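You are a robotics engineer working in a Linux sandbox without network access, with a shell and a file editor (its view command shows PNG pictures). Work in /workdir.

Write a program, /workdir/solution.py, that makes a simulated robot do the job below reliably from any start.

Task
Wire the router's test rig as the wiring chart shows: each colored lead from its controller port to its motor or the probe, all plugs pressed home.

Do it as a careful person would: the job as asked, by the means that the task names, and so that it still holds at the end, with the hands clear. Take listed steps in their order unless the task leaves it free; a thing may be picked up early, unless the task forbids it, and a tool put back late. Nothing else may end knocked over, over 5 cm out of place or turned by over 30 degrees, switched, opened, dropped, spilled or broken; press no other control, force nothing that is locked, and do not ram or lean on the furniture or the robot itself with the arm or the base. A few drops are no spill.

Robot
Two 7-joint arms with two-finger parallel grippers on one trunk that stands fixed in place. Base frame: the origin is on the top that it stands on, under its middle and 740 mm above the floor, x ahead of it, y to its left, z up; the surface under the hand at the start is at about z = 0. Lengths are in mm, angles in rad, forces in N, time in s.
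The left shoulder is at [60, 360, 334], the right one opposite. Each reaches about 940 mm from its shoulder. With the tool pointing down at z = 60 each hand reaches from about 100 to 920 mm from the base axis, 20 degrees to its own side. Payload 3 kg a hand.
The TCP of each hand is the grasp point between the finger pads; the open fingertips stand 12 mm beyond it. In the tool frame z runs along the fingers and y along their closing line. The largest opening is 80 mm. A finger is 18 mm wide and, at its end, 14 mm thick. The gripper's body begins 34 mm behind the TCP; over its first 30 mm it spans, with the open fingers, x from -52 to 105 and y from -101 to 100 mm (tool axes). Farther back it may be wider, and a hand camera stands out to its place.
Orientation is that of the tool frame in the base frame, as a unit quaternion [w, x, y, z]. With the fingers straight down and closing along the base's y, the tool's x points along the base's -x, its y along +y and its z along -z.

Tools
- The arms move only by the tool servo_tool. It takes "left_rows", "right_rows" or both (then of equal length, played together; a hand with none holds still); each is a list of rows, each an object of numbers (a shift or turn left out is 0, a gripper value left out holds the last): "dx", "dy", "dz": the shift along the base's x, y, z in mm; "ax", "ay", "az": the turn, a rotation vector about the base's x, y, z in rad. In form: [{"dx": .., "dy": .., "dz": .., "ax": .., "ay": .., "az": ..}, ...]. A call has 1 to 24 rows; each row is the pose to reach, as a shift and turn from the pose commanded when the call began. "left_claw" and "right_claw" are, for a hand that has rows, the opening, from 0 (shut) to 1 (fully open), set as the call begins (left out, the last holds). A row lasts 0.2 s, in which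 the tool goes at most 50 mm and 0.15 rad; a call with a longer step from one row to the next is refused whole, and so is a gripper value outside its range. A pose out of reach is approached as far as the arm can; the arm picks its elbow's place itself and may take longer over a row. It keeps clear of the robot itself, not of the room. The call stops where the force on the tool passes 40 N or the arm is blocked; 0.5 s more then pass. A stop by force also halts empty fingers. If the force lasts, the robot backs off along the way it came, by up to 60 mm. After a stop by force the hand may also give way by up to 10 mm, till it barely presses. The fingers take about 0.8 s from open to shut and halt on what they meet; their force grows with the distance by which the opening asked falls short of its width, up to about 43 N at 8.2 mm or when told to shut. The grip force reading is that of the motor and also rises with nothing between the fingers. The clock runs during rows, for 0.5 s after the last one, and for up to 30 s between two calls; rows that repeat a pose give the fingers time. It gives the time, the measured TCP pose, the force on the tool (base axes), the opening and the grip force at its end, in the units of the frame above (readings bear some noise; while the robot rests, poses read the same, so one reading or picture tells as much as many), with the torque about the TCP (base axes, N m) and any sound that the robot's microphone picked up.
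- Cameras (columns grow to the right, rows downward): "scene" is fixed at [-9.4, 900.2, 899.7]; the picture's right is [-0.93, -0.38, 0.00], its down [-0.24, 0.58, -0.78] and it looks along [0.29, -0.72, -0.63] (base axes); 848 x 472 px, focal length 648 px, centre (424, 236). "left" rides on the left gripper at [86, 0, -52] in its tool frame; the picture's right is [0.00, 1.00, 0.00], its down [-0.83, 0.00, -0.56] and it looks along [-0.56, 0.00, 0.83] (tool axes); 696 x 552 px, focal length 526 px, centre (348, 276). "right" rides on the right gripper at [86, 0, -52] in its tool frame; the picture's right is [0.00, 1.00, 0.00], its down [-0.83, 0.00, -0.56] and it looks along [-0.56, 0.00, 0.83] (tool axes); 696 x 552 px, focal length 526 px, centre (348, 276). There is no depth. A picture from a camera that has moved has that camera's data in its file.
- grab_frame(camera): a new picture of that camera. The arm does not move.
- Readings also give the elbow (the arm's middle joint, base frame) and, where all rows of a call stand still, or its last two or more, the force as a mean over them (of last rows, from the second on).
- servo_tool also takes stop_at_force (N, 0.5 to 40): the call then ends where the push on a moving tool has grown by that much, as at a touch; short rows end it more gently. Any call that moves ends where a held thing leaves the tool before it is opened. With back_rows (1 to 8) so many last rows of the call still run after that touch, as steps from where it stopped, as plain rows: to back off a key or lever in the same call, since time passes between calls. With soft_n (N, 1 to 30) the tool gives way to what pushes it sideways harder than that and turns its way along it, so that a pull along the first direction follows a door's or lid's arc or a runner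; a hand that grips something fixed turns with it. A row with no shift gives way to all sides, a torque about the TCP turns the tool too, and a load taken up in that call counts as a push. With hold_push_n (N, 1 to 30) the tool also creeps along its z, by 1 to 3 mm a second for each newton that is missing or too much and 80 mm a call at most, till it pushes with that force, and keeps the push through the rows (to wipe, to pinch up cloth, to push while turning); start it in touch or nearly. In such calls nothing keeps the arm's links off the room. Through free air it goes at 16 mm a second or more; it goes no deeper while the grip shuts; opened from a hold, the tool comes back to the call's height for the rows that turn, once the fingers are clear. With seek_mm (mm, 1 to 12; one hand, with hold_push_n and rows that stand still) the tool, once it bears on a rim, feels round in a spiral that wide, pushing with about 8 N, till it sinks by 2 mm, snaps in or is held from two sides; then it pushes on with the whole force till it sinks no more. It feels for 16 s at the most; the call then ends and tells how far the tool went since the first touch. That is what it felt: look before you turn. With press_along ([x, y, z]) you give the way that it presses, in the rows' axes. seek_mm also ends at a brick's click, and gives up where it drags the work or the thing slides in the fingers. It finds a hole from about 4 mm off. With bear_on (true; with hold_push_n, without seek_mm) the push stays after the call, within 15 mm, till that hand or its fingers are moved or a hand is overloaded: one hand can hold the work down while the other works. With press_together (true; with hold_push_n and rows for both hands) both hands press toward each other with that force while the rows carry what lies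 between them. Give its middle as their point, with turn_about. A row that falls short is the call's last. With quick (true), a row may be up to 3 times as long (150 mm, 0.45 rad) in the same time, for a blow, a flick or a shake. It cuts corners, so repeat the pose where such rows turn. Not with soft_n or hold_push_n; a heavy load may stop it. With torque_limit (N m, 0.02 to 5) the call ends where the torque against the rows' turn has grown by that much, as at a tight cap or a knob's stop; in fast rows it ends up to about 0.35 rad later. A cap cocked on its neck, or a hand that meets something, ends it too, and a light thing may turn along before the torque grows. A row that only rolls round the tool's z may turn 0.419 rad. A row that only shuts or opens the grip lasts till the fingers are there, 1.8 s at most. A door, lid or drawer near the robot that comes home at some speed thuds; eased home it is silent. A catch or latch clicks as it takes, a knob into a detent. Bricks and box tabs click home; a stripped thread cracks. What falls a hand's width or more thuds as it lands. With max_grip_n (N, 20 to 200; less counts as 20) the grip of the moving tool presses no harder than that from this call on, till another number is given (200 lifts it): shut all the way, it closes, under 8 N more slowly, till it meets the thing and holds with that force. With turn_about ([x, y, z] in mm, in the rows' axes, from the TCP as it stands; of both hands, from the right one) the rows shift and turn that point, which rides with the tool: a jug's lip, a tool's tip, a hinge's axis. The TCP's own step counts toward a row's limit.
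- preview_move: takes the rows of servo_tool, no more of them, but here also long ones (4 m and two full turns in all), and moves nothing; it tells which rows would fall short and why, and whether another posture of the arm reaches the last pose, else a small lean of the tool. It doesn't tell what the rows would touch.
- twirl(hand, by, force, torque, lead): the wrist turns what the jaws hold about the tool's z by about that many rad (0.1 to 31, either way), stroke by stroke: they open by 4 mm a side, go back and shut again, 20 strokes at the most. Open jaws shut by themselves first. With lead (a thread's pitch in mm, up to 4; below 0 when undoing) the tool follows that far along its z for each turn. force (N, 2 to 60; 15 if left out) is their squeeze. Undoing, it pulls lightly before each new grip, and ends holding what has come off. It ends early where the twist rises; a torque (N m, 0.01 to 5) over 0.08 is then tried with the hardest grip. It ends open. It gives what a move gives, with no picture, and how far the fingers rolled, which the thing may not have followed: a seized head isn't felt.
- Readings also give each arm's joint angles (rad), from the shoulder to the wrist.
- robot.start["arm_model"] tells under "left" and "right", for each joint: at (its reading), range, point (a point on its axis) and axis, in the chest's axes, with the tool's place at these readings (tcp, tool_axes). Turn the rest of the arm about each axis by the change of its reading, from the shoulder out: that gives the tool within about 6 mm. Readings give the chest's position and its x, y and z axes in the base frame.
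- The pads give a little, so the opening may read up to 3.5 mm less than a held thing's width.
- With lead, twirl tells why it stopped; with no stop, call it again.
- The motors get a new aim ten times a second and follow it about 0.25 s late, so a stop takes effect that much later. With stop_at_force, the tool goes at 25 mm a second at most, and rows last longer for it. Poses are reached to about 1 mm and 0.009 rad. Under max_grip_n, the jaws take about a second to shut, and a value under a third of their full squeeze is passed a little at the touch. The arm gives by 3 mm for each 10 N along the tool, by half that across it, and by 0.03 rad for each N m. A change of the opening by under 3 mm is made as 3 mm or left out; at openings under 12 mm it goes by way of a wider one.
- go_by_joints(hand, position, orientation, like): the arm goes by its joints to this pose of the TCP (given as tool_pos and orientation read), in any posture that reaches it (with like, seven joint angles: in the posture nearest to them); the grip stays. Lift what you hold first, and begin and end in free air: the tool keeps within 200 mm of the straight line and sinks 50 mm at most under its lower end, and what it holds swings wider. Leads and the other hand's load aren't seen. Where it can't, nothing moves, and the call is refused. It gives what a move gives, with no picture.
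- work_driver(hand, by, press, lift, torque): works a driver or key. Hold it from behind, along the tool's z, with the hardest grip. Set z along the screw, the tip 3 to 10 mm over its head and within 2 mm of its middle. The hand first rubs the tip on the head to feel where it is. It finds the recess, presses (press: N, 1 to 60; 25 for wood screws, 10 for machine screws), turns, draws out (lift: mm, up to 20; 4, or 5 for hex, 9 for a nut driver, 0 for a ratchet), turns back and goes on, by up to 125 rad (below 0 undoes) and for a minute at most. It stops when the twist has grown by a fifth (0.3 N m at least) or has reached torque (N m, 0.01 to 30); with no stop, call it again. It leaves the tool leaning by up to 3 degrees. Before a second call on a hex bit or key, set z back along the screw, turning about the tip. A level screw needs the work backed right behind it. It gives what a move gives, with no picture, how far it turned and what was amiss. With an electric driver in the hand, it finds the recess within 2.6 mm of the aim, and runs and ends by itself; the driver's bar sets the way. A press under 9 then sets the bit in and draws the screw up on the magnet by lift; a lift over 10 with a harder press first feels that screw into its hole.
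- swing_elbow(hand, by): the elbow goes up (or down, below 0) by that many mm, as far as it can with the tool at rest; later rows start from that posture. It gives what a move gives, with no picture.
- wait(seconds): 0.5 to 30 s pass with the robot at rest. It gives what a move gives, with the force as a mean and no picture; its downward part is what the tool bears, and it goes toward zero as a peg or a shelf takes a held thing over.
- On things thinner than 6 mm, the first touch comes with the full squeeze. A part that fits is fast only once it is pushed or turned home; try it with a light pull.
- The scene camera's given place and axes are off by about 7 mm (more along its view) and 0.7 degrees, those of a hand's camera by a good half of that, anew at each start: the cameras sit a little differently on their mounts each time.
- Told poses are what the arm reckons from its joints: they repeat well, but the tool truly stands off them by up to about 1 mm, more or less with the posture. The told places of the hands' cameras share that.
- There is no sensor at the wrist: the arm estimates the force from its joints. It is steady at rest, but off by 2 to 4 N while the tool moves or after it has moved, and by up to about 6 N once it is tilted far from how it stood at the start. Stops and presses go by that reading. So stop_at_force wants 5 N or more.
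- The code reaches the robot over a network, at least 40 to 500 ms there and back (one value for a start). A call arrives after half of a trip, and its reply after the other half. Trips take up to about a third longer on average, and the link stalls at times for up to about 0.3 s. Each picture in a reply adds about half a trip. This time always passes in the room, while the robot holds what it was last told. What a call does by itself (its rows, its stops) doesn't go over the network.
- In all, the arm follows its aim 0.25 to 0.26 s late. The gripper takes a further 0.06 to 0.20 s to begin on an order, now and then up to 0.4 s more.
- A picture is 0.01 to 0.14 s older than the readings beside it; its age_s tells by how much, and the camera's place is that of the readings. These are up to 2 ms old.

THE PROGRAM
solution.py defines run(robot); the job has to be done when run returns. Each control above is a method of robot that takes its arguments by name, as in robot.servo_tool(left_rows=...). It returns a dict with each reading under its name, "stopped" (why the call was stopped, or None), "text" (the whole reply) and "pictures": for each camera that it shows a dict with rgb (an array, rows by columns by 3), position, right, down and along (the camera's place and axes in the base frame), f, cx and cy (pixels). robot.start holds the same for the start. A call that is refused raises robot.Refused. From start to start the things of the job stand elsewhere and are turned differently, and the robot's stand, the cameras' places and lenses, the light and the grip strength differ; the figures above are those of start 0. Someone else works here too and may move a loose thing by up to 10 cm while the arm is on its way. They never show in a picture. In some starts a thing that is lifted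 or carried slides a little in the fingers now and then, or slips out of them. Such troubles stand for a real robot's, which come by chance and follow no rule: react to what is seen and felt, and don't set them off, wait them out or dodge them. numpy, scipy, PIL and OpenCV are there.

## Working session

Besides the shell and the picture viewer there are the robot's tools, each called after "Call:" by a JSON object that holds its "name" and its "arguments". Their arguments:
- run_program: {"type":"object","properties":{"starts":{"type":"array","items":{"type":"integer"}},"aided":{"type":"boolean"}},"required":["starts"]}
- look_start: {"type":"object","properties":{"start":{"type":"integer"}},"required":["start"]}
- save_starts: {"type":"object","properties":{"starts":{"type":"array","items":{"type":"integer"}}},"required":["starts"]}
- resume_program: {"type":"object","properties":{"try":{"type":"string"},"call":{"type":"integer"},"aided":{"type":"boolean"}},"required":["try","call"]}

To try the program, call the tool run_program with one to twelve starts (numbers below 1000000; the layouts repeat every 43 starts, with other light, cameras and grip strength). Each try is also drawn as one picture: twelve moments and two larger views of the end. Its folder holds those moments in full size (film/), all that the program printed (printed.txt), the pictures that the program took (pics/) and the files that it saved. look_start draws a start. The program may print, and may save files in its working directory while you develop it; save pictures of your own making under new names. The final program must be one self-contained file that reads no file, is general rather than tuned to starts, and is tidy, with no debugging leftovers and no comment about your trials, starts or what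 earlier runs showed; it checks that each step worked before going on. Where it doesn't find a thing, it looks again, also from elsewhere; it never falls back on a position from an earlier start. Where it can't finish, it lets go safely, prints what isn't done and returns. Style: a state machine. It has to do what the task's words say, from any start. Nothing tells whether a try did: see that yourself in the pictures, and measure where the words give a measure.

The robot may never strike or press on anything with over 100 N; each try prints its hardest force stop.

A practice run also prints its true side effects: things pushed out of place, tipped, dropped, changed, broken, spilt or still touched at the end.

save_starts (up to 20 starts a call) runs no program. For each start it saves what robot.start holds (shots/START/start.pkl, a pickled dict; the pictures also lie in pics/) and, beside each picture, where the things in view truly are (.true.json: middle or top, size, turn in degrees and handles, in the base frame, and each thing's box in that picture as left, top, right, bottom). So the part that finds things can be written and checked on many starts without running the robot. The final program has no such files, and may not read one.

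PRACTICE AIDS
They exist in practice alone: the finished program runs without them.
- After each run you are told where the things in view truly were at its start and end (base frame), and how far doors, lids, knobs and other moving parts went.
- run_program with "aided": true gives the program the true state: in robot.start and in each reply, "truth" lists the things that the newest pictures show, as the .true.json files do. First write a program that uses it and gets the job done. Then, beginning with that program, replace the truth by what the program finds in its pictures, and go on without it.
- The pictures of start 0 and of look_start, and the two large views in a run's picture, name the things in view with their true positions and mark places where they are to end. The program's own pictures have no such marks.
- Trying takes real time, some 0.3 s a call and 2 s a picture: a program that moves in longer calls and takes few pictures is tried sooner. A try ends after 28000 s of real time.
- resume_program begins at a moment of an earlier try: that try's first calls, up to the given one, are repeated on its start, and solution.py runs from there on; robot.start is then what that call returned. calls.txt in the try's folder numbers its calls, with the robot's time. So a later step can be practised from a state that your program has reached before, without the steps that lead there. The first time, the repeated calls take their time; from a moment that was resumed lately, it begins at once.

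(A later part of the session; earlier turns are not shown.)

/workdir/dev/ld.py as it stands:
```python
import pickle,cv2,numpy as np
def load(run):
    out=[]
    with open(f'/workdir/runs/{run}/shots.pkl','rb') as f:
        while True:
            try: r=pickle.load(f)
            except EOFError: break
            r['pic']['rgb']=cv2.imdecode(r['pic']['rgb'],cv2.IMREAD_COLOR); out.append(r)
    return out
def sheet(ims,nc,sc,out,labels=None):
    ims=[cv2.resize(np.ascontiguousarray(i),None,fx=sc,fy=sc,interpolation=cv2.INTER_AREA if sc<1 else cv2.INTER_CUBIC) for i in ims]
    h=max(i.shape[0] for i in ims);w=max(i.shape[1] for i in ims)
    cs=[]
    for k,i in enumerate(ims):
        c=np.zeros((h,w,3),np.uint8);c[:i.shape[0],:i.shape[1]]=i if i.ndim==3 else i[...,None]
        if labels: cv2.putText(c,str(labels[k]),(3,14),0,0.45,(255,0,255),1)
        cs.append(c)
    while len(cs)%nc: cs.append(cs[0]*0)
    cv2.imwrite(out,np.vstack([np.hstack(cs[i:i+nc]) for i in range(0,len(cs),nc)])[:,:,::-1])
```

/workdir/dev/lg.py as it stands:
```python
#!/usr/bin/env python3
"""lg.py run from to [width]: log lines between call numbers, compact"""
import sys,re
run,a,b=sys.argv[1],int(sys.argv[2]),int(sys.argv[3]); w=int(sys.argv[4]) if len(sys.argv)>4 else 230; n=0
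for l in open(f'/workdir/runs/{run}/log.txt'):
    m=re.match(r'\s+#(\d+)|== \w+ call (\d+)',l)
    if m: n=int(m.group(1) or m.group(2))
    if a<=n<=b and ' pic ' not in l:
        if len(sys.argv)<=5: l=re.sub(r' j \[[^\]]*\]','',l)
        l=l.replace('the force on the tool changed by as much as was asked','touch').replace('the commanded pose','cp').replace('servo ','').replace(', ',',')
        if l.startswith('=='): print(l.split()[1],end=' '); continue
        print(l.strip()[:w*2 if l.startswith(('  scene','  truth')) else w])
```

Call:
{"name": "run_program", "arguments": {"starts": [41,10,24,25,26,27,28,29,30,31,32,33], "aided": true}}

```text
start 41: the program ran to its end; ended at 762 s after 455 calls; force stops 0; side effects: none; picture: runs/026_start41/film.png
truly, at the start (base frame, mm): green lead middle [241.0, 87.0, 3.0]; green plug middle [234.0, 395.0, 8.0], turned 1.0 degrees; green plug middle [248.0, -221.0, 8.0], turned -179.0 degrees; yellow lead middle [395.0, 164.0, 4.0]; yellow plug middle [444.0, 467.0, 7.0], turned -12.0 degrees; yellow plug middle [365.0, -140.0, 8.0], turned -177.0 degrees; red lead middle [427.0, -110.0, 37.0]; red plug middle [620.0, -134.0, 19.0], turned 176.0 degrees; red plug middle [321.0, -331.0, 8.0], turned 173.0 degrees; blue lead middle [400.0, 35.0, 4.0]; blue plug middle [447.0, 338.0, 8.0], turned -16.0 degrees; blue plug middle [376.0, -272.0, 8.0], turned 176.0 degrees; wiring chart middle [732.0, 33.0, 133.0], turned -89.0 degrees
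truly, at the end (base frame, mm): green lead middle [325.0, 212.0, 21.0]; green plug middle [458.0, 405.0, 47.0], turned -89.0 degrees; green plug middle [458.0, 96.0, 46.0], turned -90.0 degrees; yellow lead middle [318.0, -24.0, 21.0]; yellow plug middle [458.0, -8.0, 46.0], turned -91.0 degrees; yellow plug middle [458.0, -140.0, 46.0], turned -90.0 degrees; red lead middle [451.0, -106.0, 41.0]; red plug middle [458.0, -265.0, 46.0], turned -91.0 degrees; blue lead middle [411.0, 88.0, 20.0]; blue plug middle [457.0, 279.0, 46.0], turned 91.0 degrees; blue plug middle [458.0, 44.0, 47.0], turned -90.0 degrees
Not done: the red lead is not plugged into the controller's X port.
 ?r@42 gSbx+ ?r@80 bEx ?r@116 bSbx+ ?r@155 yS+ ?r@191 rSbx+ ?r@229 yE ?r@263 ySbx+ ?r@302 bEx ?r@338 bSbx+ ?r@376 gCx ?r@413 gS+ ?r@450 gS | t=762.3 real 1350

start 10: the program ran to its end; ended at 740 s after 489 calls; force stops 0; side effects: none; picture: runs/026_start10/film.png
truly, at the start (base frame, mm): green lead middle [204.0, -76.0, 3.0]; green plug middle [203.0, 231.0, 8.0], turned 0.0 degrees; green plug middle [205.0, -385.0, 8.0], turned -180.0 degrees; yellow lead middle [429.0, -32.0, 4.0]; yellow plug middle [462.0, 274.0, 7.0], turned 1.0 degrees; yellow plug middle [397.0, -338.0, 7.0], turned 173.0 degrees; red lead middle [447.0, 74.0, 3.0]; red plug middle [427.0, 380.0, 8.0], turned 1.0 degrees; red plug middle [456.0, -232.0, 8.0], turned -177.0 degrees; blue lead middle [372.0, -100.0, 3.0]; blue plug middle [436.0, 201.0, 12.0], turned -14.0 degrees; blue plug middle [312.0, -403.0, 8.0], turned 168.0 degrees; wiring chart middle [716.0, 84.0, 133.0], turned -91.0 degrees; calculator middle [680.0, 530.0, 10.0], turned -102.0 degrees
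truly, at the end (base frame, mm): green lead middle [319.0, 129.0, 18.0]; green plug middle [458.0, 305.0, 46.0], turned -90.0 degrees; green plug middle [458.0, -4.0, 45.0], turned -89.0 degrees; yellow lead middle [302.0, -170.0, 20.0]; yellow plug middle [458.0, -108.0, 46.0], turned -90.0 degrees; yellow plug middle [457.0, -240.0, 47.0], turned -90.0 degrees; red lead middle [358.0, -132.0, 22.0]; red plug middle [458.0, 48.0, 46.0], turned -90.0 degrees; red plug middle [458.0, -365.0, 46.0], turned 89.0 degrees; blue lead middle [335.0, 1.0, 23.0]; blue plug middle [458.0, 180.0, 46.0], turned -90.0 degrees; blue plug middle [458.0, -57.0, 47.0], turned -88.0 degrees
 yEx ySbx+ rE ?@115 rSbx+ ?@150 bE ?@186 bSbx+ ?@221 gCx ?@254 gSbx+ ?@289 rEx ?@321 rS+ ?@355 yS+ bEx bSbx+ gCx gSbx+ | t=739.2 real 1204

start 24: the program ran to its end; ended at 531 s after 378 calls; force stops 0; side effects: none; picture: runs/026_start24/film.png
truly, at the start (base frame, mm): green lead middle [376.0, 74.0, 3.0]; green plug middle [392.0, 381.0, 8.0], turned -3.0 degrees; green plug middle [360.0, -234.0, 8.0], turned 177.0 degrees; yellow lead middle [319.0, -90.0, 3.0]; yellow plug middle [274.0, 215.0, 7.0], turned 9.0 degrees; yellow plug middle [366.0, -394.0, 7.0], turned -171.0 degrees; red lead middle [421.0, -183.0, 4.0]; red plug middle [413.0, 121.0, 8.0], turned -6.0 degrees; blue lead middle [429.0, 63.0, 3.0]; blue plug middle [457.0, 366.0, 8.0], turned -4.0 degrees; blue plug middle [406.0, -238.0, 8.0], turned -172.0 degrees; wiring chart middle [728.0, 22.0, 133.0], turned -88.0 degrees
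truly, at the end (base frame, mm): green lead middle [313.0, 152.0, 21.0]; green plug middle [458.0, 305.0, 46.0], turned -90.0 degrees; green plug middle [458.0, -4.0, 46.0], turned -91.0 degrees; yellow lead middle [308.0, -145.0, 20.0]; yellow plug middle [458.0, -108.0, 46.0], turned -90.0 degrees; yellow plug middle [458.0, -240.0, 46.0], turned -90.0 degrees; red lead middle [338.0, -157.0, 19.0]; red plug middle [458.0, 48.0, 46.0], turned -89.0 degrees; red plug middle [458.0, -365.0, 45.0], turned -90.0 degrees; blue lead middle [313.0, 68.0, 19.0]; blue plug middle [458.0, 180.0, 47.0], turned -90.0 degrees; blue plug middle [458.0, -56.0, 46.0], turned -89.0 degrees
 rEx rS+ gSbx+ ySbx+ bEx bSbx+ yS+ rS!MEAS@224 rS+ bE bE gS+ bSx+ | t=530.8 real 907

start 25: the program ran to its end; ended at 509 s after 329 calls; force stops 0; side effects: none; picture: runs/026_start25/film.png
truly, at the start (base frame, mm): green lead middle [264.0, -171.0, 3.0]; green plug middle [315.0, 128.0, 8.0], turned -8.0 degrees; green plug middle [259.0, -476.0, 8.0], turned -176.0 degrees; yellow lead middle [276.0, -19.0, 4.0]; yellow plug middle [196.0, 276.0, 7.0], turned 11.0 degrees; yellow plug middle [331.0, -317.0, 8.0], turned -179.0 degrees; red lead middle [370.0, -184.0, 3.0]; red plug middle [365.0, 125.0, 8.0], turned 1.0 degrees; red plug middle [377.0, -491.0, 8.0], turned -179.0 degrees; blue lead middle [398.0, -90.0, 3.0]; blue plug middle [392.0, 218.0, 8.0], turned 1.0 degrees; blue plug middle [404.0, -398.0, 8.0], turned -179.0 degrees; wiring chart middle [719.0, -44.0, 133.0], turned -87.0 degrees
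truly, at the end (base frame, mm): green lead middle [320.0, 73.0, 21.0]; green plug middle [458.0, 255.0, 46.0], turned -90.0 degrees; green plug middle [458.0, -54.0, 46.0], turned -90.0 degrees; yellow lead middle [348.0, -143.0, 24.0]; yellow plug middle [458.0, -158.0, 46.0], turned -91.0 degrees; yellow plug middle [458.0, -290.0, 46.0], turned -91.0 degrees; red lead middle [340.0, -200.0, 19.0]; red plug middle [458.0, -2.0, 46.0], turned -89.0 degrees; red plug middle [458.0, -415.0, 46.0], turned -90.0 degrees; blue lead middle [326.0, 14.0, 19.0]; blue plug middle [458.0, 130.0, 47.0], turned -90.0 degrees; blue plug middle [458.0, -106.0, 46.0], turned -89.0 degrees
 rS+ ySbx+ ySbx+ bE bSbx+ gE gSx+ bEx rS+ gSx+ bSbx+ | t=508.7 real 814

start 26: the program ran to its end; ended at 804 s after 445 calls; force stops 0; side effects: none; picture: runs/026_start26/film.png
truly, at the start (base frame, mm): green lead middle [219.0, -175.0, 3.0]; green plug middle [251.0, 131.0, 8.0], turned -6.0 degrees; green plug middle [186.0, -482.0, 8.0], turned 174.0 degrees; yellow lead middle [299.0, -80.0, 3.0]; yellow plug middle [277.0, 227.0, 7.0], turned 4.0 degrees; yellow plug middle [321.0, -387.0, 7.0], turned -176.0 degrees; red lead middle [421.0, -125.0, 3.0]; red plug middle [435.0, 179.0, 8.0], turned 1.0 degrees; red plug middle [369.0, -423.0, 8.0], turned 174.0 degrees; blue lead middle [380.0, -60.0, 4.0]; blue plug middle [339.0, 246.0, 8.0], turned 8.0 degrees; blue plug middle [435.0, -363.0, 8.0], turned -168.0 degrees; wiring chart middle [721.0, -110.0, 133.0], turned -93.0 degrees
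truly, at the end (base frame, mm): green lead middle [314.0, 101.0, 19.0]; green plug middle [458.0, 255.0, 46.0], turned -89.0 degrees; green plug middle [458.0, -54.0, 46.0], turned -90.0 degrees; yellow lead middle [308.0, -186.0, 20.0]; yellow plug middle [458.0, -158.0, 46.0], turned -90.0 degrees; yellow plug middle [458.0, -290.0, 46.0], turned -90.0 degrees; red lead middle [339.0, -206.0, 18.0]; red plug middle [458.0, -2.0, 46.0], turned -90.0 degrees; red plug middle [458.0, -415.0, 46.0], turned -90.0 degrees; blue lead middle [311.0, 7.0, 21.0]; blue plug middle [458.0, 130.0, 47.0], turned -90.0 degrees; blue plug middle [458.0, -106.0, 46.0], turned -90.0 degrees
 ?@39 ySbx+ rEx rSbx+ gSbx+ gCx gS+ bE bSbx+ bSbx+ yS+ rE rS!CARR@346 rS!CARR@364 rCx rE rS+ | t=803.2 real 1231

start 27: the program ran to its end; ended at 523 s after 320 calls; force stops 0; side effects: none; picture: runs/026_start27/film.png
truly, at the start (base frame, mm): green lead middle [358.0, -138.0, 4.0]; green plug middle [316.0, 166.0, 8.0], turned 7.0 degrees; green plug middle [401.0, -441.0, 8.0], turned -172.0 degrees; yellow lead middle [262.0, 57.0, 3.0]; yellow plug middle [246.0, 364.0, 7.0], turned 3.0 degrees; yellow plug middle [280.0, -251.0, 7.0], turned -177.0 degrees; red lead middle [353.0, -44.0, 3.0]; red plug middle [353.0, 264.0, 8.0], turned 0.0 degrees; red plug middle [352.0, -350.0, 8.0], turned -179.0 degrees; blue lead middle [398.0, 31.0, 3.0]; blue plug middle [395.0, 339.0, 8.0], turned 1.0 degrees; blue plug middle [403.0, -277.0, 8.0], turned -179.0 degrees; wiring chart middle [716.0, -1.0, 133.0], turned -90.0 degrees
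truly, at the end (base frame, mm): green lead middle [324.0, 125.0, 19.0]; green plug middle [458.0, 304.0, 46.0], turned -90.0 degrees; green plug middle [458.0, -4.0, 46.0], turned -90.0 degrees; yellow lead middle [303.0, -157.0, 20.0]; yellow plug middle [458.0, -108.0, 46.0], turned -90.0 degrees; yellow plug middle [457.0, -240.0, 46.0], turned -91.0 degrees; red lead middle [341.0, -150.0, 18.0]; red plug middle [458.0, 48.0, 46.0], turned -90.0 degrees; red plug middle [458.0, -365.0, 46.0], turned -90.0 degrees; blue lead middle [319.0, 98.0, 18.0]; blue plug middle [458.0, 180.0, 47.0], turned -90.0 degrees; blue plug middle [458.0, -56.0, 46.0], turned -90.0 degrees
 rSbx+ bEx bSbx+ ySbx+ ySbx+ gE gS+ gSx+ rS+ bE bS+ | t=522.6 real 849

start 28: the program ran to its end; ended at 590 s after 378 calls; force stops 0; side effects: none; picture: runs/026_start28/film.png
truly, at the start (base frame, mm): green lead middle [201.0, -30.0, 3.0]; green plug middle [222.0, -338.0, 8.0], turned -176.0 degrees; yellow lead middle [270.0, 83.0, 3.0]; yellow plug middle [287.0, -224.0, 7.0], turned -177.0 degrees; red lead middle [414.0, -113.0, 3.0]; red plug middle [422.0, 195.0, 8.0], turned -1.0 degrees; red plug middle [406.0, -421.0, 8.0], turned 179.0 degrees; blue lead middle [387.0, -20.0, 3.0]; blue plug middle [406.0, 288.0, 8.0], turned -3.0 degrees; blue plug middle [369.0, -327.0, 8.0], turned 177.0 degrees; wiring chart middle [723.0, -3.0, 133.0], turned -87.0 degrees
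truly, at the end (base frame, mm): green lead middle [313.0, 148.0, 21.0]; green plug middle [458.0, 305.0, 46.0], turned -90.0 degrees; green plug middle [458.0, -4.0, 46.0], turned -89.0 degrees; yellow lead middle [308.0, -135.0, 20.0]; yellow plug middle [458.0, -108.0, 46.0], turned -90.0 degrees; yellow plug middle [458.0, -240.0, 46.0], turned -91.0 degrees; red lead middle [338.0, -158.0, 19.0]; red plug middle [458.0, 47.0, 47.0], turned -88.0 degrees; red plug middle [458.0, -365.0, 46.0], turned -90.0 degrees; blue lead middle [308.0, 67.0, 19.0]; blue plug middle [458.0, 180.0, 46.0], turned -90.0 degrees; blue plug middle [458.0, -56.0, 46.0], turned -90.0 degrees
 rEx rSbx+ bSbx+ ySbx+ ySbx+ rE rS+ gCx gSbx+ bE ?@300 bS+ gCx gSx+ | t=589.5 real 1019

start 29: the program ran to its end; ended at 911 s after 499 calls; force stops 0; side effects: none; picture: runs/026_start29/film.png
truly, at the start (base frame, mm): green lead middle [229.0, -79.0, 3.0]; green plug middle [209.0, 228.0, 8.0], turned 4.0 degrees; green plug middle [250.0, -386.0, 8.0], turned -176.0 degrees; yellow lead middle [380.0, -69.0, 4.0]; yellow plug middle [374.0, 239.0, 8.0], turned 1.0 degrees; yellow plug middle [388.0, -376.0, 7.0], turned -179.0 degrees; red lead middle [445.0, -14.0, 3.0]; red plug middle [443.0, 292.0, 8.0], turned -1.0 degrees; red plug middle [435.0, -319.0, 8.0], turned 179.0 degrees; blue lead middle [400.0, 57.0, 4.0]; blue plug middle [341.0, 359.0, 8.0], turned 10.0 degrees; blue plug middle [456.0, -246.0, 8.0], turned -173.0 degrees; wiring chart middle [721.0, -54.0, 133.0], turned -90.0 degrees; insulating tape middle [690.0, -610.0, 10.0], turned -90.0 degrees
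truly, at the end (base frame, mm): green lead middle [312.0, 152.0, 22.0]; green plug middle [458.0, 305.0, 47.0], turned -90.0 degrees; green plug middle [458.0, -4.0, 46.0], turned -90.0 degrees; yellow lead middle [301.0, -166.0, 19.0]; yellow plug middle [456.0, -108.0, 45.0], turned -91.0 degrees; yellow plug middle [458.0, -240.0, 46.0], turned -91.0 degrees; red lead middle [338.0, -157.0, 19.0]; red plug middle [458.0, 48.0, 47.0], turned -89.0 degrees; red plug middle [458.0, -365.0, 46.0], turned -90.0 degrees; blue lead middle [308.0, 63.0, 19.0]; blue plug middle [457.0, 180.0, 46.0], turned -89.0 degrees; blue plug middle [458.0, -56.0, 46.0], turned -90.0 degrees
 ?@27 bEx bSbx+ ?@84 yEx ?@114 ySbx+ rEx rSbx+ gE RESEAT@228+ gSx+ bS+ yE ?@331 yS+ rE RESEAT@384+ rS+ gCx gSx+ RESEAT@484+ | t=909.8 real 1333

start 30: the program ran to its end; ended at 584 s after 391 calls; force stops 0; side effects: none; picture: runs/026_start30/film.png
truly, at the start (base frame, mm): green lead middle [234.0, -51.0, 4.0]; green plug middle [254.0, 255.0, 8.0], turned -2.0 degrees; green plug middle [214.0, -358.0, 8.0], turned 176.0 degrees; yellow lead middle [246.0, 62.0, 3.0]; yellow plug middle [200.0, 360.0, 7.0], turned -2.0 degrees; yellow plug middle [296.0, -236.0, 7.0], turned -172.0 degrees; red lead middle [357.0, -80.0, 3.0]; red plug middle [323.0, 225.0, 8.0], turned 6.0 degrees; red plug middle [390.0, -386.0, 8.0], turned -174.0 degrees; blue lead middle [371.0, -20.0, 4.0]; blue plug middle [419.0, 281.0, 8.0], turned -9.0 degrees; blue plug middle [325.0, -319.0, 8.0], turned -179.0 degrees; wiring chart middle [713.0, 43.0, 133.0], turned -89.0 degrees
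truly, at the end (base frame, mm): green lead middle [313.0, 250.0, 21.0]; green plug middle [458.0, 405.0, 46.0], turned -90.0 degrees; green plug middle [458.0, 96.0, 46.0], turned -90.0 degrees; yellow lead middle [309.0, -94.0, 19.0]; yellow plug middle [458.0, -8.0, 46.0], turned -90.0 degrees; yellow plug middle [458.0, -140.0, 46.0], turned -89.0 degrees; red lead middle [339.0, -58.0, 19.0]; red plug middle [458.0, 148.0, 46.0], turned -89.0 degrees; red plug middle [458.0, -265.0, 46.0], turned -90.0 degrees; blue lead middle [315.0, 170.0, 18.0]; blue plug middle [458.0, 280.0, 47.0], turned -90.0 degrees; blue plug middle [458.0, 44.0, 46.0], turned -89.0 degrees
 ?@36 rSbx+ bSbx+ ?@96 ySbx+ rSbx+ gSbx gCx gSbx+ yCx yCx yS+ bE ?@339 bS+ gS+ | t=583.3 real 969

start 31: the program ran to its end; ended at 608 s after 399 calls; force stops 0; side effects: none; picture: runs/026_start31/film.png
truly, at the start (base frame, mm): green lead middle [213.0, 0.0, 3.0]; green plug middle [184.0, 307.0, 8.0], turned 5.0 degrees; green plug middle [242.0, -306.0, 8.0], turned -175.0 degrees; yellow lead middle [328.0, -16.0, 3.0]; yellow plug middle [310.0, 290.0, 7.0], turned -4.0 degrees; yellow plug middle [373.0, -320.0, 7.0], turned -171.0 degrees; red lead middle [303.0, -128.0, 4.0]; red plug middle [359.0, 142.0, 8.0], turned -43.0 degrees; red plug middle [371.0, -422.0, 8.0], turned -169.0 degrees; blue lead middle [445.0, 108.0, 3.0]; blue plug middle [462.0, 415.0, 8.0], turned -3.0 degrees; blue plug middle [428.0, -200.0, 8.0], turned 177.0 degrees; wiring chart middle [718.0, -37.0, 133.0], turned -90.0 degrees
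truly, at the end (base frame, mm): green lead middle [313.0, 146.0, 21.0]; green plug middle [458.0, 305.0, 46.0], turned -90.0 degrees; green plug middle [458.0, -4.0, 46.0], turned -90.0 degrees; yellow lead middle [308.0, -158.0, 17.0]; yellow plug middle [458.0, -108.0, 46.0], turned -90.0 degrees; yellow plug middle [458.0, -240.0, 46.0], turned -90.0 degrees; red lead middle [337.0, -156.0, 22.0]; red plug middle [458.0, 47.0, 46.0], turned -89.0 degrees; red plug middle [458.0, -365.0, 46.0], turned -90.0 degrees; blue lead middle [314.0, 64.0, 18.0]; blue plug middle [458.0, 180.0, 46.0], turned -90.0 degrees; blue plug middle [458.0, -57.0, 46.0], turned -88.0 degrees
 rSx+ ySbx+ bEx bSbx+ gEx gSx+ yE ?@219 yS+ rE rS+ bE bSx+ gCx gSx+ | t=607.2 real 1041

start 32: the program ran to its end; ended at 716 s after 456 calls; force stops 0; side effects: none; picture: runs/026_start32/film.png
truly, at the start (base frame, mm): green lead middle [288.0, -173.0, 3.0]; green plug middle [231.0, 130.0, 8.0], turned 11.0 degrees; green plug middle [345.0, -475.0, 8.0], turned -169.0 degrees; yellow lead middle [337.0, -64.0, 3.0]; yellow plug middle [328.0, 244.0, 7.0], turned 2.0 degrees; yellow plug middle [346.0, -372.0, 7.0], turned -178.0 degrees; red lead middle [450.0, -47.0, 3.0]; red plug middle [460.0, 261.0, 8.0], turned -2.0 degrees; red plug middle [441.0, -354.0, 8.0], turned 178.0 degrees; blue lead middle [405.0, -4.0, 3.0]; blue plug middle [417.0, 304.0, 8.0], turned -2.0 degrees; blue plug middle [395.0, -312.0, 8.0], turned 178.0 degrees; wiring chart middle [720.0, 19.0, 133.0], turned -92.0 degrees; calculator middle [680.0, 530.0, 10.0], turned -102.0 degrees
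truly, at the end (base frame, mm): green lead middle [284.0, -174.0, 3.0]; green plug middle [231.0, 129.0, 8.0], turned 9.0 degrees; green plug middle [345.0, -476.0, 8.0], turned -170.0 degrees; yellow lead middle [312.0, -193.0, 13.0]; yellow plug middle [458.0, -108.0, 46.0], turned -90.0 degrees; yellow plug middle [355.0, -433.0, 7.0], turned 168.0 degrees; red lead middle [450.0, -47.0, 3.0]; red plug middle [460.0, 261.0, 8.0], turned -2.0 degrees; red plug middle [441.0, -354.0, 8.0], turned 178.0 degrees; blue lead middle [405.0, -4.0, 3.0]; blue plug middle [417.0, 304.0, 8.0], turned -2.0 degrees; blue plug middle [395.0, -312.0, 8.0], turned 178.0 degrees
Not done: the red lead is not plugged into the X motor.
Not done: the yellow lead is not plugged into the probe.
Not done: the blue lead is not plugged into the controller's Z port.
Not done: the green lead is not plugged into the controller's Y port.
Not done: the red lead is not plugged into the controller's X port.
Not done: the blue lead is not plugged into the Z motor.
Not done: the green lead is not plugged into the Y motor.
 RESEAT@26!GRAS@30 RESEAT@41!GRAS@45 RESEAT@56!GRAS@60 ySbx+ RESEAT@99!GRAS@103 RESEAT@114!GRAS@118 RESEAT@129!GRAS@133 RESEAT@144!GRAS@148 RESEAT@159!GRAS@163 RESEAT@174!GRAS@178 RESEAT@189!GRAS@193 RESEAT@204!GRAS@208 RESEAT@219!GRAS@223 RESEAT@234!GRAS@238 RESEAT@249!GRAS@253 RESEAT@264!GRAS@268 RESEAT@279!GRAS@283 RESEAT@294!GRAS@298 RESEAT@309!GRAS@313 RESEAT@324!GRAS@328 RESEAT@339!GRAS@343 RESEAT@354!GRAS@358 RESEAT@369!GRAS@373 RESEAT@384!GRAS@388 RESEAT@399!GRAS@403 RESEAT@414!GRAS@418 RESEAT@429!GRAS@433 RESEAT@444!GRAS@448 RESEAT@456 | t=715.3 real 785

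start 33: the program ran to its end; ended at 877 s after 503 calls; force stops 0; side effects: none; picture: runs/026_start33/film.png
truly, at the start (base frame, mm): green lead middle [259.0, -160.0, 3.0]; green plug middle [243.0, 148.0, 8.0], turned 3.0 degrees; green plug middle [274.0, -467.0, 8.0], turned -177.0 degrees; yellow lead middle [363.0, 53.0, 4.0]; yellow plug middle [423.0, -244.0, 8.0], turned -154.0 degrees; red lead middle [374.0, -129.0, 5.0]; red plug middle [453.0, 161.0, 8.0], turned -30.0 degrees; red plug middle [338.0, -433.0, 8.0], turned 174.0 degrees; blue lead middle [410.0, -3.0, 3.0]; blue plug middle [457.0, -306.0, 8.0], turned -173.0 degrees; wiring chart middle [709.0, -83.0, 133.0], turned -90.0 degrees
truly, at the end (base frame, mm): green lead middle [353.0, 191.0, 25.0]; green plug middle [458.0, 305.0, 46.0], turned -91.0 degrees; green plug middle [458.0, -4.0, 46.0], turned -91.0 degrees; yellow lead middle [320.0, -119.0, 22.0]; yellow plug middle [458.0, -108.0, 46.0], turned -90.0 degrees; yellow plug middle [457.0, -240.0, 47.0], turned -89.0 degrees; red lead middle [339.0, -159.0, 18.0]; red plug middle [458.0, 48.0, 46.0], turned -89.0 degrees; red plug middle [457.0, -365.0, 47.0], turned -91.0 degrees; blue lead middle [398.0, 94.0, 16.0]; blue plug middle [458.0, 180.0, 46.0], turned -90.0 degrees; blue plug middle [458.0, -56.0, 46.0], turned -90.0 degrees
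 ySbx+ rEx rSbx+ bEx bSbx+ gSbx+ gSbx+ rS+ bR-1!WITH@255 bSbx!WITH@265 bSe bR1x!WITH@300 bS!WITH@309 bEe bR-1!WITH@343 bS!WITH@352 bR-1!WITH@360 bS!WITH@369 bCe bSx!CARR@410 bSx+ yCx ySx+ | t=876.5 real 1397
```

```bash
cd /workdir/dev; python3 lg.py 026_start29 128 146 330 | grep -v "^scene"; echo ....; python3 lg.py 026_start29 222 240 200| grep -v "^scene"; grep -o "y(45[0-9],-10[0-9],[0-9]* h[-0-9]* t[0-9]*)" ../runs/026_start29/log.txt | uniq -c | tr '\n' ';'; python3 lg.py 026_start29 480 499 260 | grep -v "^scene"
```

```text
#128 t=232.0 r n=17 [420.7,-107.3,80.8] F [-0.6,0.7,0.1] w 13.4
MEASURE #129 t=233.4 r n=2 [421.7,-108.4,53.9] F [-0.5,0.9,0.7] w 13.4
held y(424.9,-108.4,45.4 h-0 p0.00 r-0.00 s0.90) in tool [-1.45  0.    8.98] was [-1.45  0.    8.98] y(421,-108,46 h0 t91) y(444,-472,8 h-80 t90)
INSERT #131 t=235.1 r n=1 [438.0,-108.1,54.0] F [0.1,1.4,0.0] w 13.4
#132 t=236.6 r n=3 [445.1,-108.5,54.3] F [0.6,1.1,-0.2] w 13.4 {'stop_at_force': 9}
#133 t=241.0 r n=2 [458.3,-108.1,54.6] F [-1.0,0.3,-0.5] w 13.4 {'hold_push_n': 24,'seek_mm': 5} stopped in row 2 (right hand): it sank and bears again,or is held from two sides; cp is now t {'the right tool went since the first touch': [7.6,0.2,0.4],'heard': 'snap'}
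PRESS depth 12.1
RELEASE #134 t=242.3 r n=1 [458.4,-108.1,54.7] F [-0.4,0.8,0.1] w 27.5
#135 t=243.7 r n=3 [438.2,-107.9,79.1] F [0.4,-0.6,-0.2] w 27.5
SURVEY #137 t=248.9 r n=20 [415.2,-285.7,315.7] F [-0.4,1.0,-1.5] w 27.5
#138 t=251.6 r n=9 [414.7,-375.0,379.8] F [1.1,0.3,-0.8] w 27.5
#140 t=254.9 l n=11 [414.6,374.2,380.3] F [1.8,1.2,0.6] w 31.2
truth g(209,229,8 h94 t90) g(250,-387,8 h-86 t90) y(458,-108,46 h0 t90) y(453,-477,8 h-56 t90) r(443,293,8 h89 t90) r(435,-320,8 h-93 t90) b(343,392,8 h94 t90) b(458,-56,46 h0 t90)
PLAN #143 t=259.4 l n=6 [399.4,620.3,400.6] F [3.2,-0.4,1.0] w 31.2
#143 t=259.4 r n=6 [400.0,-620.7,400.0] F [1.1,0.7,0.8] w 27.5
grasp ENDS right r(442.9,295.2,7.5 h89 p-0.00 r0.00 s0.93) [435.48 295.31  22.61] lean 0.28 cost 38 -> the controller's X port
INSPECT 
....
#223 t=405.8 l n=11 [414.3,374.5,380.2] F [1.6,1.9,1.0] w 31.2
truth g(210,236,8 h90 t90) g(314,-362,8 h-68 t90) y(458,-108,46 h0 t90) y(453,-477,8 h-56 t90) r(458,48,47 h0 t87) r(458,-379,8 h-99 t90) b(343,392,8 h94 t90) b(458,-56,46 h0 t90)
RESEAT #226 t=410.3 l n=6 [398.9,620.0,399.9] F [1.8,0.9,2.0] w 31.2
#226 t=410.3 r n=6 [400.0,-620.6,400.4] F [1.0,0.5,-0.7] w 40.7
#228 t=415.9 r n=20 [450.1,-107.5,94.8] F [0.4,0.2,1.8] w 26.6
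GRASP #229 t=417.0 r n=1 [450.1,-107.5,95.0] F [0.5,0.1,1.8] w 26.6
#230 t=418.9 r n=5 [450.3,-107.6,70.0] F [1.1,-0.6,1.2] w 26.6 {'stop_at_force': 12}
#231 t=421.0 r n=6 [450.4,-108.2,55.4] F [1.5,-0.8,2.2] w 26.6 {'stop_at_force': 6}
#232 t=422.2 r n=1 [450.4,-108.3,55.3] F [1.3,-0.7,2.3] w 13.4
PRESS #233 t=424.2 r n=6 [450.6,-108.1,55.3] F [-21.3,-4.0,7.7] w 13.4 {'hold_push_n': 20}
#234 t=435.7 r n=2 [450.8,-108.6,57.0] F [0.6,1.3,0.5] w 13.4 {'hold_push_n': 30,'seek_mm': 3} stopped in row 2 (right hand): it sank and bears again,or is held from two sides; cp is now t {'the right
#235 t=437.6 r n=5 [450.8,-108.6,57.0] F [1.8,0.9,0.3] w 13.4 {'stop_at_force': 8} stopped in row 5 (right hand): touch; cp now l
depth 9.2
RELEASE #236 t=439.0 r n=1 [450.8,-108.6,57.0] F [1.6,0.8,0.1] w 27.5
#237 t=440.4 r n=3 [430.3,-108.7,82.3] F [1.0,1.3,-0.1] w 27.5
SURVEY #239 t=444.8 r n=14 [414.4,-375.1,380.3] F [1.8,1.8,0.2] w 27.5
      4 y(458,-108,46 h0 t90);      7 y(457,-108,47 h1 t88);      1 y(457,-108,47 h1 t89);      2 y(457,-108,46 h1 t89);      4 y(456,-108,45 h0 t92);      1 y(456,-108,45 h-1 t92);truth g(458,305,47 h0 t88) g(458,-4,46 h0 t89) y(456,-108,45 h0 t92) y(458,-240,46 h0 t90) r(458,48,47 h1 t88) r(458,-365,46 h0 t90) b(457,180,46 h1 t90) b(458,-56,46 h0 t90)
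RESEAT #481 t=873.0 l n=6 [400.1,620.7,399.7] F [3.0,-0.6,1.9] w 31.2
#481 t=873.0 r n=6 [399.5,-619.8,399.7] F [2.2,-0.1,0.2] w 31.9
#483 t=878.5 l n=20 [413.0,-157.9,209.1] F [1.6,-0.2,1.3] w 27.3
#484 t=880.6 l n=6 [450.4,-239.6,94.3] F [1.9,-1.4,0.7] w 27.3
GRASP #485 t=881.6 l n=1 [450.4,-239.6,94.5] F [1.8,-1.6,0.8] w 27.3
#486 t=883.4 l n=5 [450.5,-239.2,70.2] F [4.5,0.3,1.1] w 27.3 {'stop_at_force': 12}
#487 t=885.5 l n=6 [450.4,-240.5,54.5] F [0.5,-0.4,0.7] w 27.3 {'stop_at_force': 6}
#488 t=886.7 l n=1 [450.4,-240.6,54.5] F [0.4,-0.9,0.8] w 13.6
PRESS #489 t=888.7 l n=6 [450.6,-240.7,54.3] F [-19.9,7.1,5.4] w 13.6 {'hold_push_n': 20}
#490 t=896.3 l n=2 [450.7,-240.1,54.5] F [2.0,-1.6,-0.1] w 13.6 {'hold_push_n': 30,'seek_mm': 3} stopped in row 2 (left hand): it sank and bears again,or is held from two sides; cp is now th {'the left tool went since the first touch': [0.2,0.6,0.2]}
#491 t=898.4 l n=5 [450.6,-240.0,54.5] F [1.7,-1.3,-0.2] w 13.6 {'stop_at_force': 8} stopped in row 5 (left hand): touch; cp now li
depth 9.1
RELEASE #492 t=899.6 l n=1 [450.5,-240.0,54.4] F [1.4,-1.1,-0.7] w 26.6
#493 t=901.0 l n=3 [430.3,-239.5,79.7] F [2.8,-0.2,-0.7] w 26.6
SURVEY #495 t=906.3 l n=20 [414.8,375.3,379.8] F [2.9,0.3,-0.4] w 26.6
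#497 t=909.8 r n=11 [415.0,-374.6,380.1] F [0.1,-0.1,0.7] w 31.9
truth g(458,305,47 h0 t88) g(458,-4,46 h0 t89) y(456,-108,45 h-1 t92) y(458,-240,46 h-1 t90) r(458,48,47 h1 t88) r(458,-365,46 h0 t90) b(457,180,46 h1 t90) b(458,-56,46 h0 t90)
TRAIL  ?@27 bEx bSbx+ ?@84 yEx ?@114 ySbx+ rEx rSbx+ gE RESEAT@228+ gSx+ bS+ yE ?@331 yS+ rE RESEAT@384+ rS+ gCx gSx+ RESEAT@484+ | t=909.8 real 1333
```

```bash
cd /workdir/dev; python3 lg.py 026_start26 334 366 230 ; echo; python3 lg.py 026_start24 216 226 230
```

```text
#334 t=607.4 l n=6 [400.5,620.1,399.3] F [-0.9,0.1,3.1] w 31.5
#334 t=607.4 r n=6 [399.9,-620.4,399.4] F [1.8,-1.8,1.1] w 40.9
grasp SIDES right r(350.7,-473.7,7.5 h-81 p-0.00 r0.00 s0.95) [ 350.21 -470.78   16.  ] lean 0.20 cost 26 -> the X motor
INSPECT #338 t=612.7 r n=14 [350.3,-471.2,84.8] F [-0.3,-2.1,-0.1] w 31.9
grasp SIDES right r(350.0,-473.5,7.6 h-81 p-0.00 r0.00 s0.96) [ 349.53 -470.56   16.1 ] lean 0.20 cost 26 -> the X motor r(458,-2,46 h0 t90) r(350,-472,8 h-82 t90)
GRASP #340 t=614.6 r n=1 [349.6,-470.4,84.7] F [-0.7,-1.3,0.3] w 31.9
#341 t=617.6 r n=11 [349.5,-470.6,31.5] F [0.9,-1.0,0.6] w 31.9 {'stop_at_force': 12}
#342 t=619.7 r n=6 [349.7,-470.5,15.8] F [-1.1,-1.9,0.4] w 31.9 {'stop_at_force': 6}
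#343 t=620.9 r n=1 [349.7,-470.7,15.8] F [-1.2,-2.0,0.8] w 19.5
CARRY #344 t=622.3 r n=3 [349.0,-470.1,80.8] F [1.4,-1.6,1.8] w 20.6
#346 t=623.5 r n=17 [350.0,-471.0,82.4] F [0.5,-3.2,0.0] w 0.0  stopped in row 1 (right hand): the held thing left the tool; cp is now the measured one
FAILED in CARRY
RELEASE #347 t=624.9 r n=1 [349.9,-470.8,82.5] F [0.5,-3.1,0.1] w 31.9
SURVEY #349 t=630.0 r n=19 [414.8,-374.9,380.4] F [-0.7,-2.8,-0.9] w 31.9
#351 t=633.5 l n=11 [414.7,374.1,379.3] F [0.6,1.0,2.5] w 31.5
scene r(373,-476 h-66 s0.8)  filled 01111111
truth g(458,255,46 h1 t90) g(458,-54,46 h0 t90) y(458,-158,46 h0 t90) y(458,-290,46 h0 t90) r(458,-2,46 h0 t90) r(373,-476,8 h-66 t90) b(458,130,47 h0 t88) b(458,-106,46 h0 t90)
PLAN #354 t=638.0 l n=6 [399.8,620.0,399.4] F [-0.5,-1.0,2.0] w 31.5
#354 t=638.0 r n=6 [399.8,-620.7,400.1] F [1.3,-1.1,0.7] w 31.9
grasp SIDES right r(373.9,-476.8,7.5 h-66 p-0.00 r0.00 s0.84) [ 372.63 -474.07   16.  ] lean 0.20 cost 48 -> the X motor
INSPECT #358 t=643.9 r n=13 [372.4,-474.1,85.2] F [1.2,-1.3,0.3] w 31.9
grasp SIDES right r(373.4,-476.8,7.6 h-66 p-0.00 r0.00 s0.97) [ 372.13 -474.1    16.08] lean 0.20 cost 48 -> the X motor r(458,-2,46 h0 t90) r(373,-476,8 h-66 t90)
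GRASP #360 t=646.0 r n=1 [372.3,-474.4,85.0] F [1.4,-0.8,0.7] w 31.9
#361 t=649.1 r n=11 [372.1,-474.4,32.1] F [0.2,-1.3,1.7] w 31.9 {'stop_at_force': 12}
#362 t=651.1 r n=6 [371.8,-474.3,16.5] F [0.1,-2.6,0.3] w 31.9 {'stop_at_force': 6}
#363 t=652.4 r n=1 [371.8,-474.2,16.5] F [0.1,-2.4,0.4] w 19.5
CARRY #364 t=653.7 r n=3 [371.3,-473.7,79.0] F [0.9,-2.4,-0.8] w 0.0  stopped in row 3 (right hand): the held thing left the tool; cp is now the measured one
FAILED in CARRY
RELEASE #365 t=655.2 r n=1 [371.3,-473.8,79.0] F [0.8,-2.4,-0.5] w 31.9
SURVEY 
#216 t=314.1 r n=1 [433.3,-473.7,84.8] F [0.8,-2.0,0.4] w 31.5
#217 t=316.9 r n=11 [433.3,-474.3,31.9] F [-0.3,-0.3,1.8] w 31.5 {'stop_at_force': 12}
#218 t=318.7 r n=6 [432.9,-474.3,16.5] F [0.5,-1.3,1.3] w 31.5 {'stop_at_force': 6}
#219 t=319.8 r n=1 [433.0,-474.5,16.0] F [0.4,-1.1,0.4] w 19.1
CARRY #220 t=321.0 r n=3 [433.4,-474.3,80.1] F [0.5,-1.0,2.2] w 19.1
#222 t=324.6 r n=15 [421.1,-365.0,79.8] F [1.2,-1.4,1.4] w 19.1
MEASURE #223 t=325.6 r n=2 [421.2,-365.1,54.1] F [0.2,-0.9,-0.2] w 19.1
FAILED in MEASURE
held r(424.4,-365.1,45.1 h-0 p0.00 r0.00 s0.96) in tool [ 1.42 -0.    9.48] was [ 1.42 -0.    9.48] r(458,48,46 h0 t90) r(427,-365,41 h1 t124)
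SET_DOWN #225 t=326.9 r n=3 [385.9,-364.9,54.4] F [0.5,-1.0,-0.1] w 19.1
#226 t=328.0 r n=1 [386.1,-365.0,69.5] F [0.9,-0.6,-0.4] w 19.1
```

```bash
cd /workdir/dev; grep -A1 "== CARRY" ../runs/026_start26/log.txt | grep -o " w [0-9.]*" | tr -d '\n'; echo; python3 lg.py 026_start33 240 415 250 | grep -E "grasp|scene|FAILED" | cut -c1-210; python3 - <<'E'
from ld import *
R=[r for r in load('026_start33') if r['tag']=='INSPECT' and r['n'] in range(240,372)]
sheet([r['pic']['rgb'][:440,100:600] for r in R],5,0.6,'g.png',[f"{r['n']} {r['cam']}" for r in R])
E
```

```text
 w 13.7 w 19.5 w 19.5 w 19.5 w 19.5 w 19.5 w 13.8 w 20.6 w 0.0 w 19.5
scene b(348,326 h111 s0.9 EDGE) y(443,-267 h-70 s0.7)  filled 10111101
grasp ENDS left b(348.2,326.9,9.8 h111 p-0.00 r0.00 s0.89 EDGE) [355.   329.56  27.53] lean -0.55 cost 39 -> the Z motor
grasp ENDS left b(348.2,326.9,9.8 h111 p-0.00 r0.00 s0.89 EDGE) [355.   329.56  27.53] lean -0.55 cost 39 -> the Z motor b(349,328,10 h-72 t90) b(458,-56,46 h0 t90)
FAILED in WITHDRAW
grasp SIDES right b(348.4,328.0,9.5 h112 p-0.00 r0.00 s0.93) [349.5  325.18  18.03] lean -0.20 cost 10 -> the Z motor
grasp SIDES right b(348.4,328.0,9.5 h112 p-0.00 r0.00 s0.93) [349.5  325.18  18.03] lean -0.20 cost 10 -> the Z motor b(349,328,10 h-72 t90) b(458,-56,46 h0 t90)
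FAILED in WITHDRAW
grasp SIDES left b(348.3,330.9,9.8 h112 p-0.00 r0.00 s0.86 EDGE) [349.42 328.14  18.35] lean 0.20 cost 88 -> the Z motor
grasp SIDES left b(349.8,326.8,9.8 h112 p-0.00 r0.00 s0.97 EDGE) [350.92 324.03  18.35] lean 0.20 cost 87 -> the Z motor b(349,328,10 h-72 t90) b(458,-56,46 h0 t90)
scene b(373,378 h112 s0.9 EDGE) y(444,-269 h-70 s0.8)  filled 10111101
grasp ENDS right b(373.3,378.8,9.8 h112 p-0.00 r0.00 s0.86 EDGE) [366.51 376.08  27.53] lean -0.55 cost 54 -> the Z motor
grasp ENDS right b(373.3,378.8,9.8 h112 p-0.00 r0.00 s0.86 EDGE) [366.51 376.08  27.53] lean -0.55 cost 54 -> the Z motor b(374,380,10 h127 t90) b(458,-56,46 h0 t90)
FAILED in WITHDRAW
grasp SIDES left b(374.7,381.8,10.0 h112 p-0.00 r0.00 s0.92) [375.86 378.98  18.51] lean 0.20 cost 20 -> the Z motor
grasp SIDES left b(374.7,381.8,10.0 h112 p-0.00 r0.00 s0.92) [375.86 378.98  18.51] lean 0.20 cost 20 -> the Z motor b(374,380,10 h127 t90) b(458,-56,46 h0 t90)
FAILED in WITHDRAW
grasp ENDS left b(375.0,378.8,9.8 h103 p-0.00 r0.00 s0.96 EDGE) [382.85 380.66  26.94] lean 0.28 cost 85 -> the Z motor
grasp ENDS left b(374.8,380.5,9.9 h112 p-0.00 r0.00 s0.96 EDGE) [379.71 382.53  27.55] lean 0.13 cost 87 -> the Z motor b(374,380,10 h127 t90) b(458,-56,46 h0 t90)
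scene b(371,428 h101 s0.9 EDGE) y(444,-269 h-70 s0.8)  filled 10111101
grasp ENDS left b(371.2,428.9,9.8 h101 p-0.00 r0.00 s0.87 EDGE) [378.43 430.26  27.53] lean -0.55 cost 76 -> the Z motor
grasp ENDS left b(371.2,428.9,9.8 h101 p-0.00 r0.00 s0.87 EDGE) [378.43 430.26  27.53] lean -0.55 cost 76 -> the Z motor b(372,430,10 h109 t90) b(458,-56,46 h0 t90)
FAILED in WITHDRAW
grasp SIDES left b(370.9,429.5,8.8 h101 p-0.00 r0.00 s0.92) [371.52 426.56  17.34] lean 0.20 cost 25 -> the Z motor
grasp SIDES left b(370.9,429.5,8.8 h101 p-0.00 r0.00 s0.92) [371.52 426.56  17.34] lean 0.20 cost 25 -> the Z motor b(372,430,10 h109 t90) b(458,-56,46 h0 t90)
FAILED in WITHDRAW
grasp ENDS left b(372.5,428.9,9.8 h101 p-0.00 r0.00 s0.93 EDGE) [379.7  430.34  27.53] lean -0.55 cost 131 -> the Z motor
grasp ENDS left b(372.5,428.9,9.8 h101 p-0.00 r0.00 s0.93 EDGE) [379.7  430.34  27.53] lean -0.55 cost 131 -> the Z motor b(372,430,10 h109 t90) b(458,-56,46 h0 t90)
FAILED in WITHDRAW
grasp SIDES left b(371.5,430.0,9.5 h101 p-0.01 r0.00 s0.95) [372.12 427.02  17.96] lean 0.21 cost 50 -> the Z motor
grasp SIDES left b(371.5,430.0,9.5 h101 p-0.01 r0.00 s0.95) [372.12 427.02  17.96] lean 0.21 cost 50 -> the Z motor b(372,430,10 h109 t90) b(458,-56,46 h0 t90)
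FAILED in WITHDRAW
grasp CABLE left b(372.5,428.6,7.1 h101 p0.04 r-0.00 s0.96 EDGE) [383.05 377.89  13.5 ] lean 0.00 cost 108 -> the Z motor
grasp CABLE left b(372.5,428.6,7.1 h101 p0.04 r-0.00 s0.96 EDGE) [383.9  380.29  13.5 ] lean 0.00 cost 72 -> the Z motor b(372,430,10 h109 t90) b(458,-56,46 h0 t90)
scene b(187,211 h172 s0.9) y(415,-286 h-34 s0.7)  filled 10111101
grasp SIDES right b(187.8,211.9,7.5 h172 p-0.00 r0.00 s0.87) [190.8  211.52  16.  ] lean 0.20 cost 42 -> the Z motor
grasp SIDES right b(189.0,208.5,7.8 h179 p-0.00 r0.00 s0.95) [191.96 208.38  16.26] lean 0.20 cost 38 -> the Z motor b(190,208,8 h179 t90) b(458,-56,46 h0 t90)
FAILED in CARRY
```

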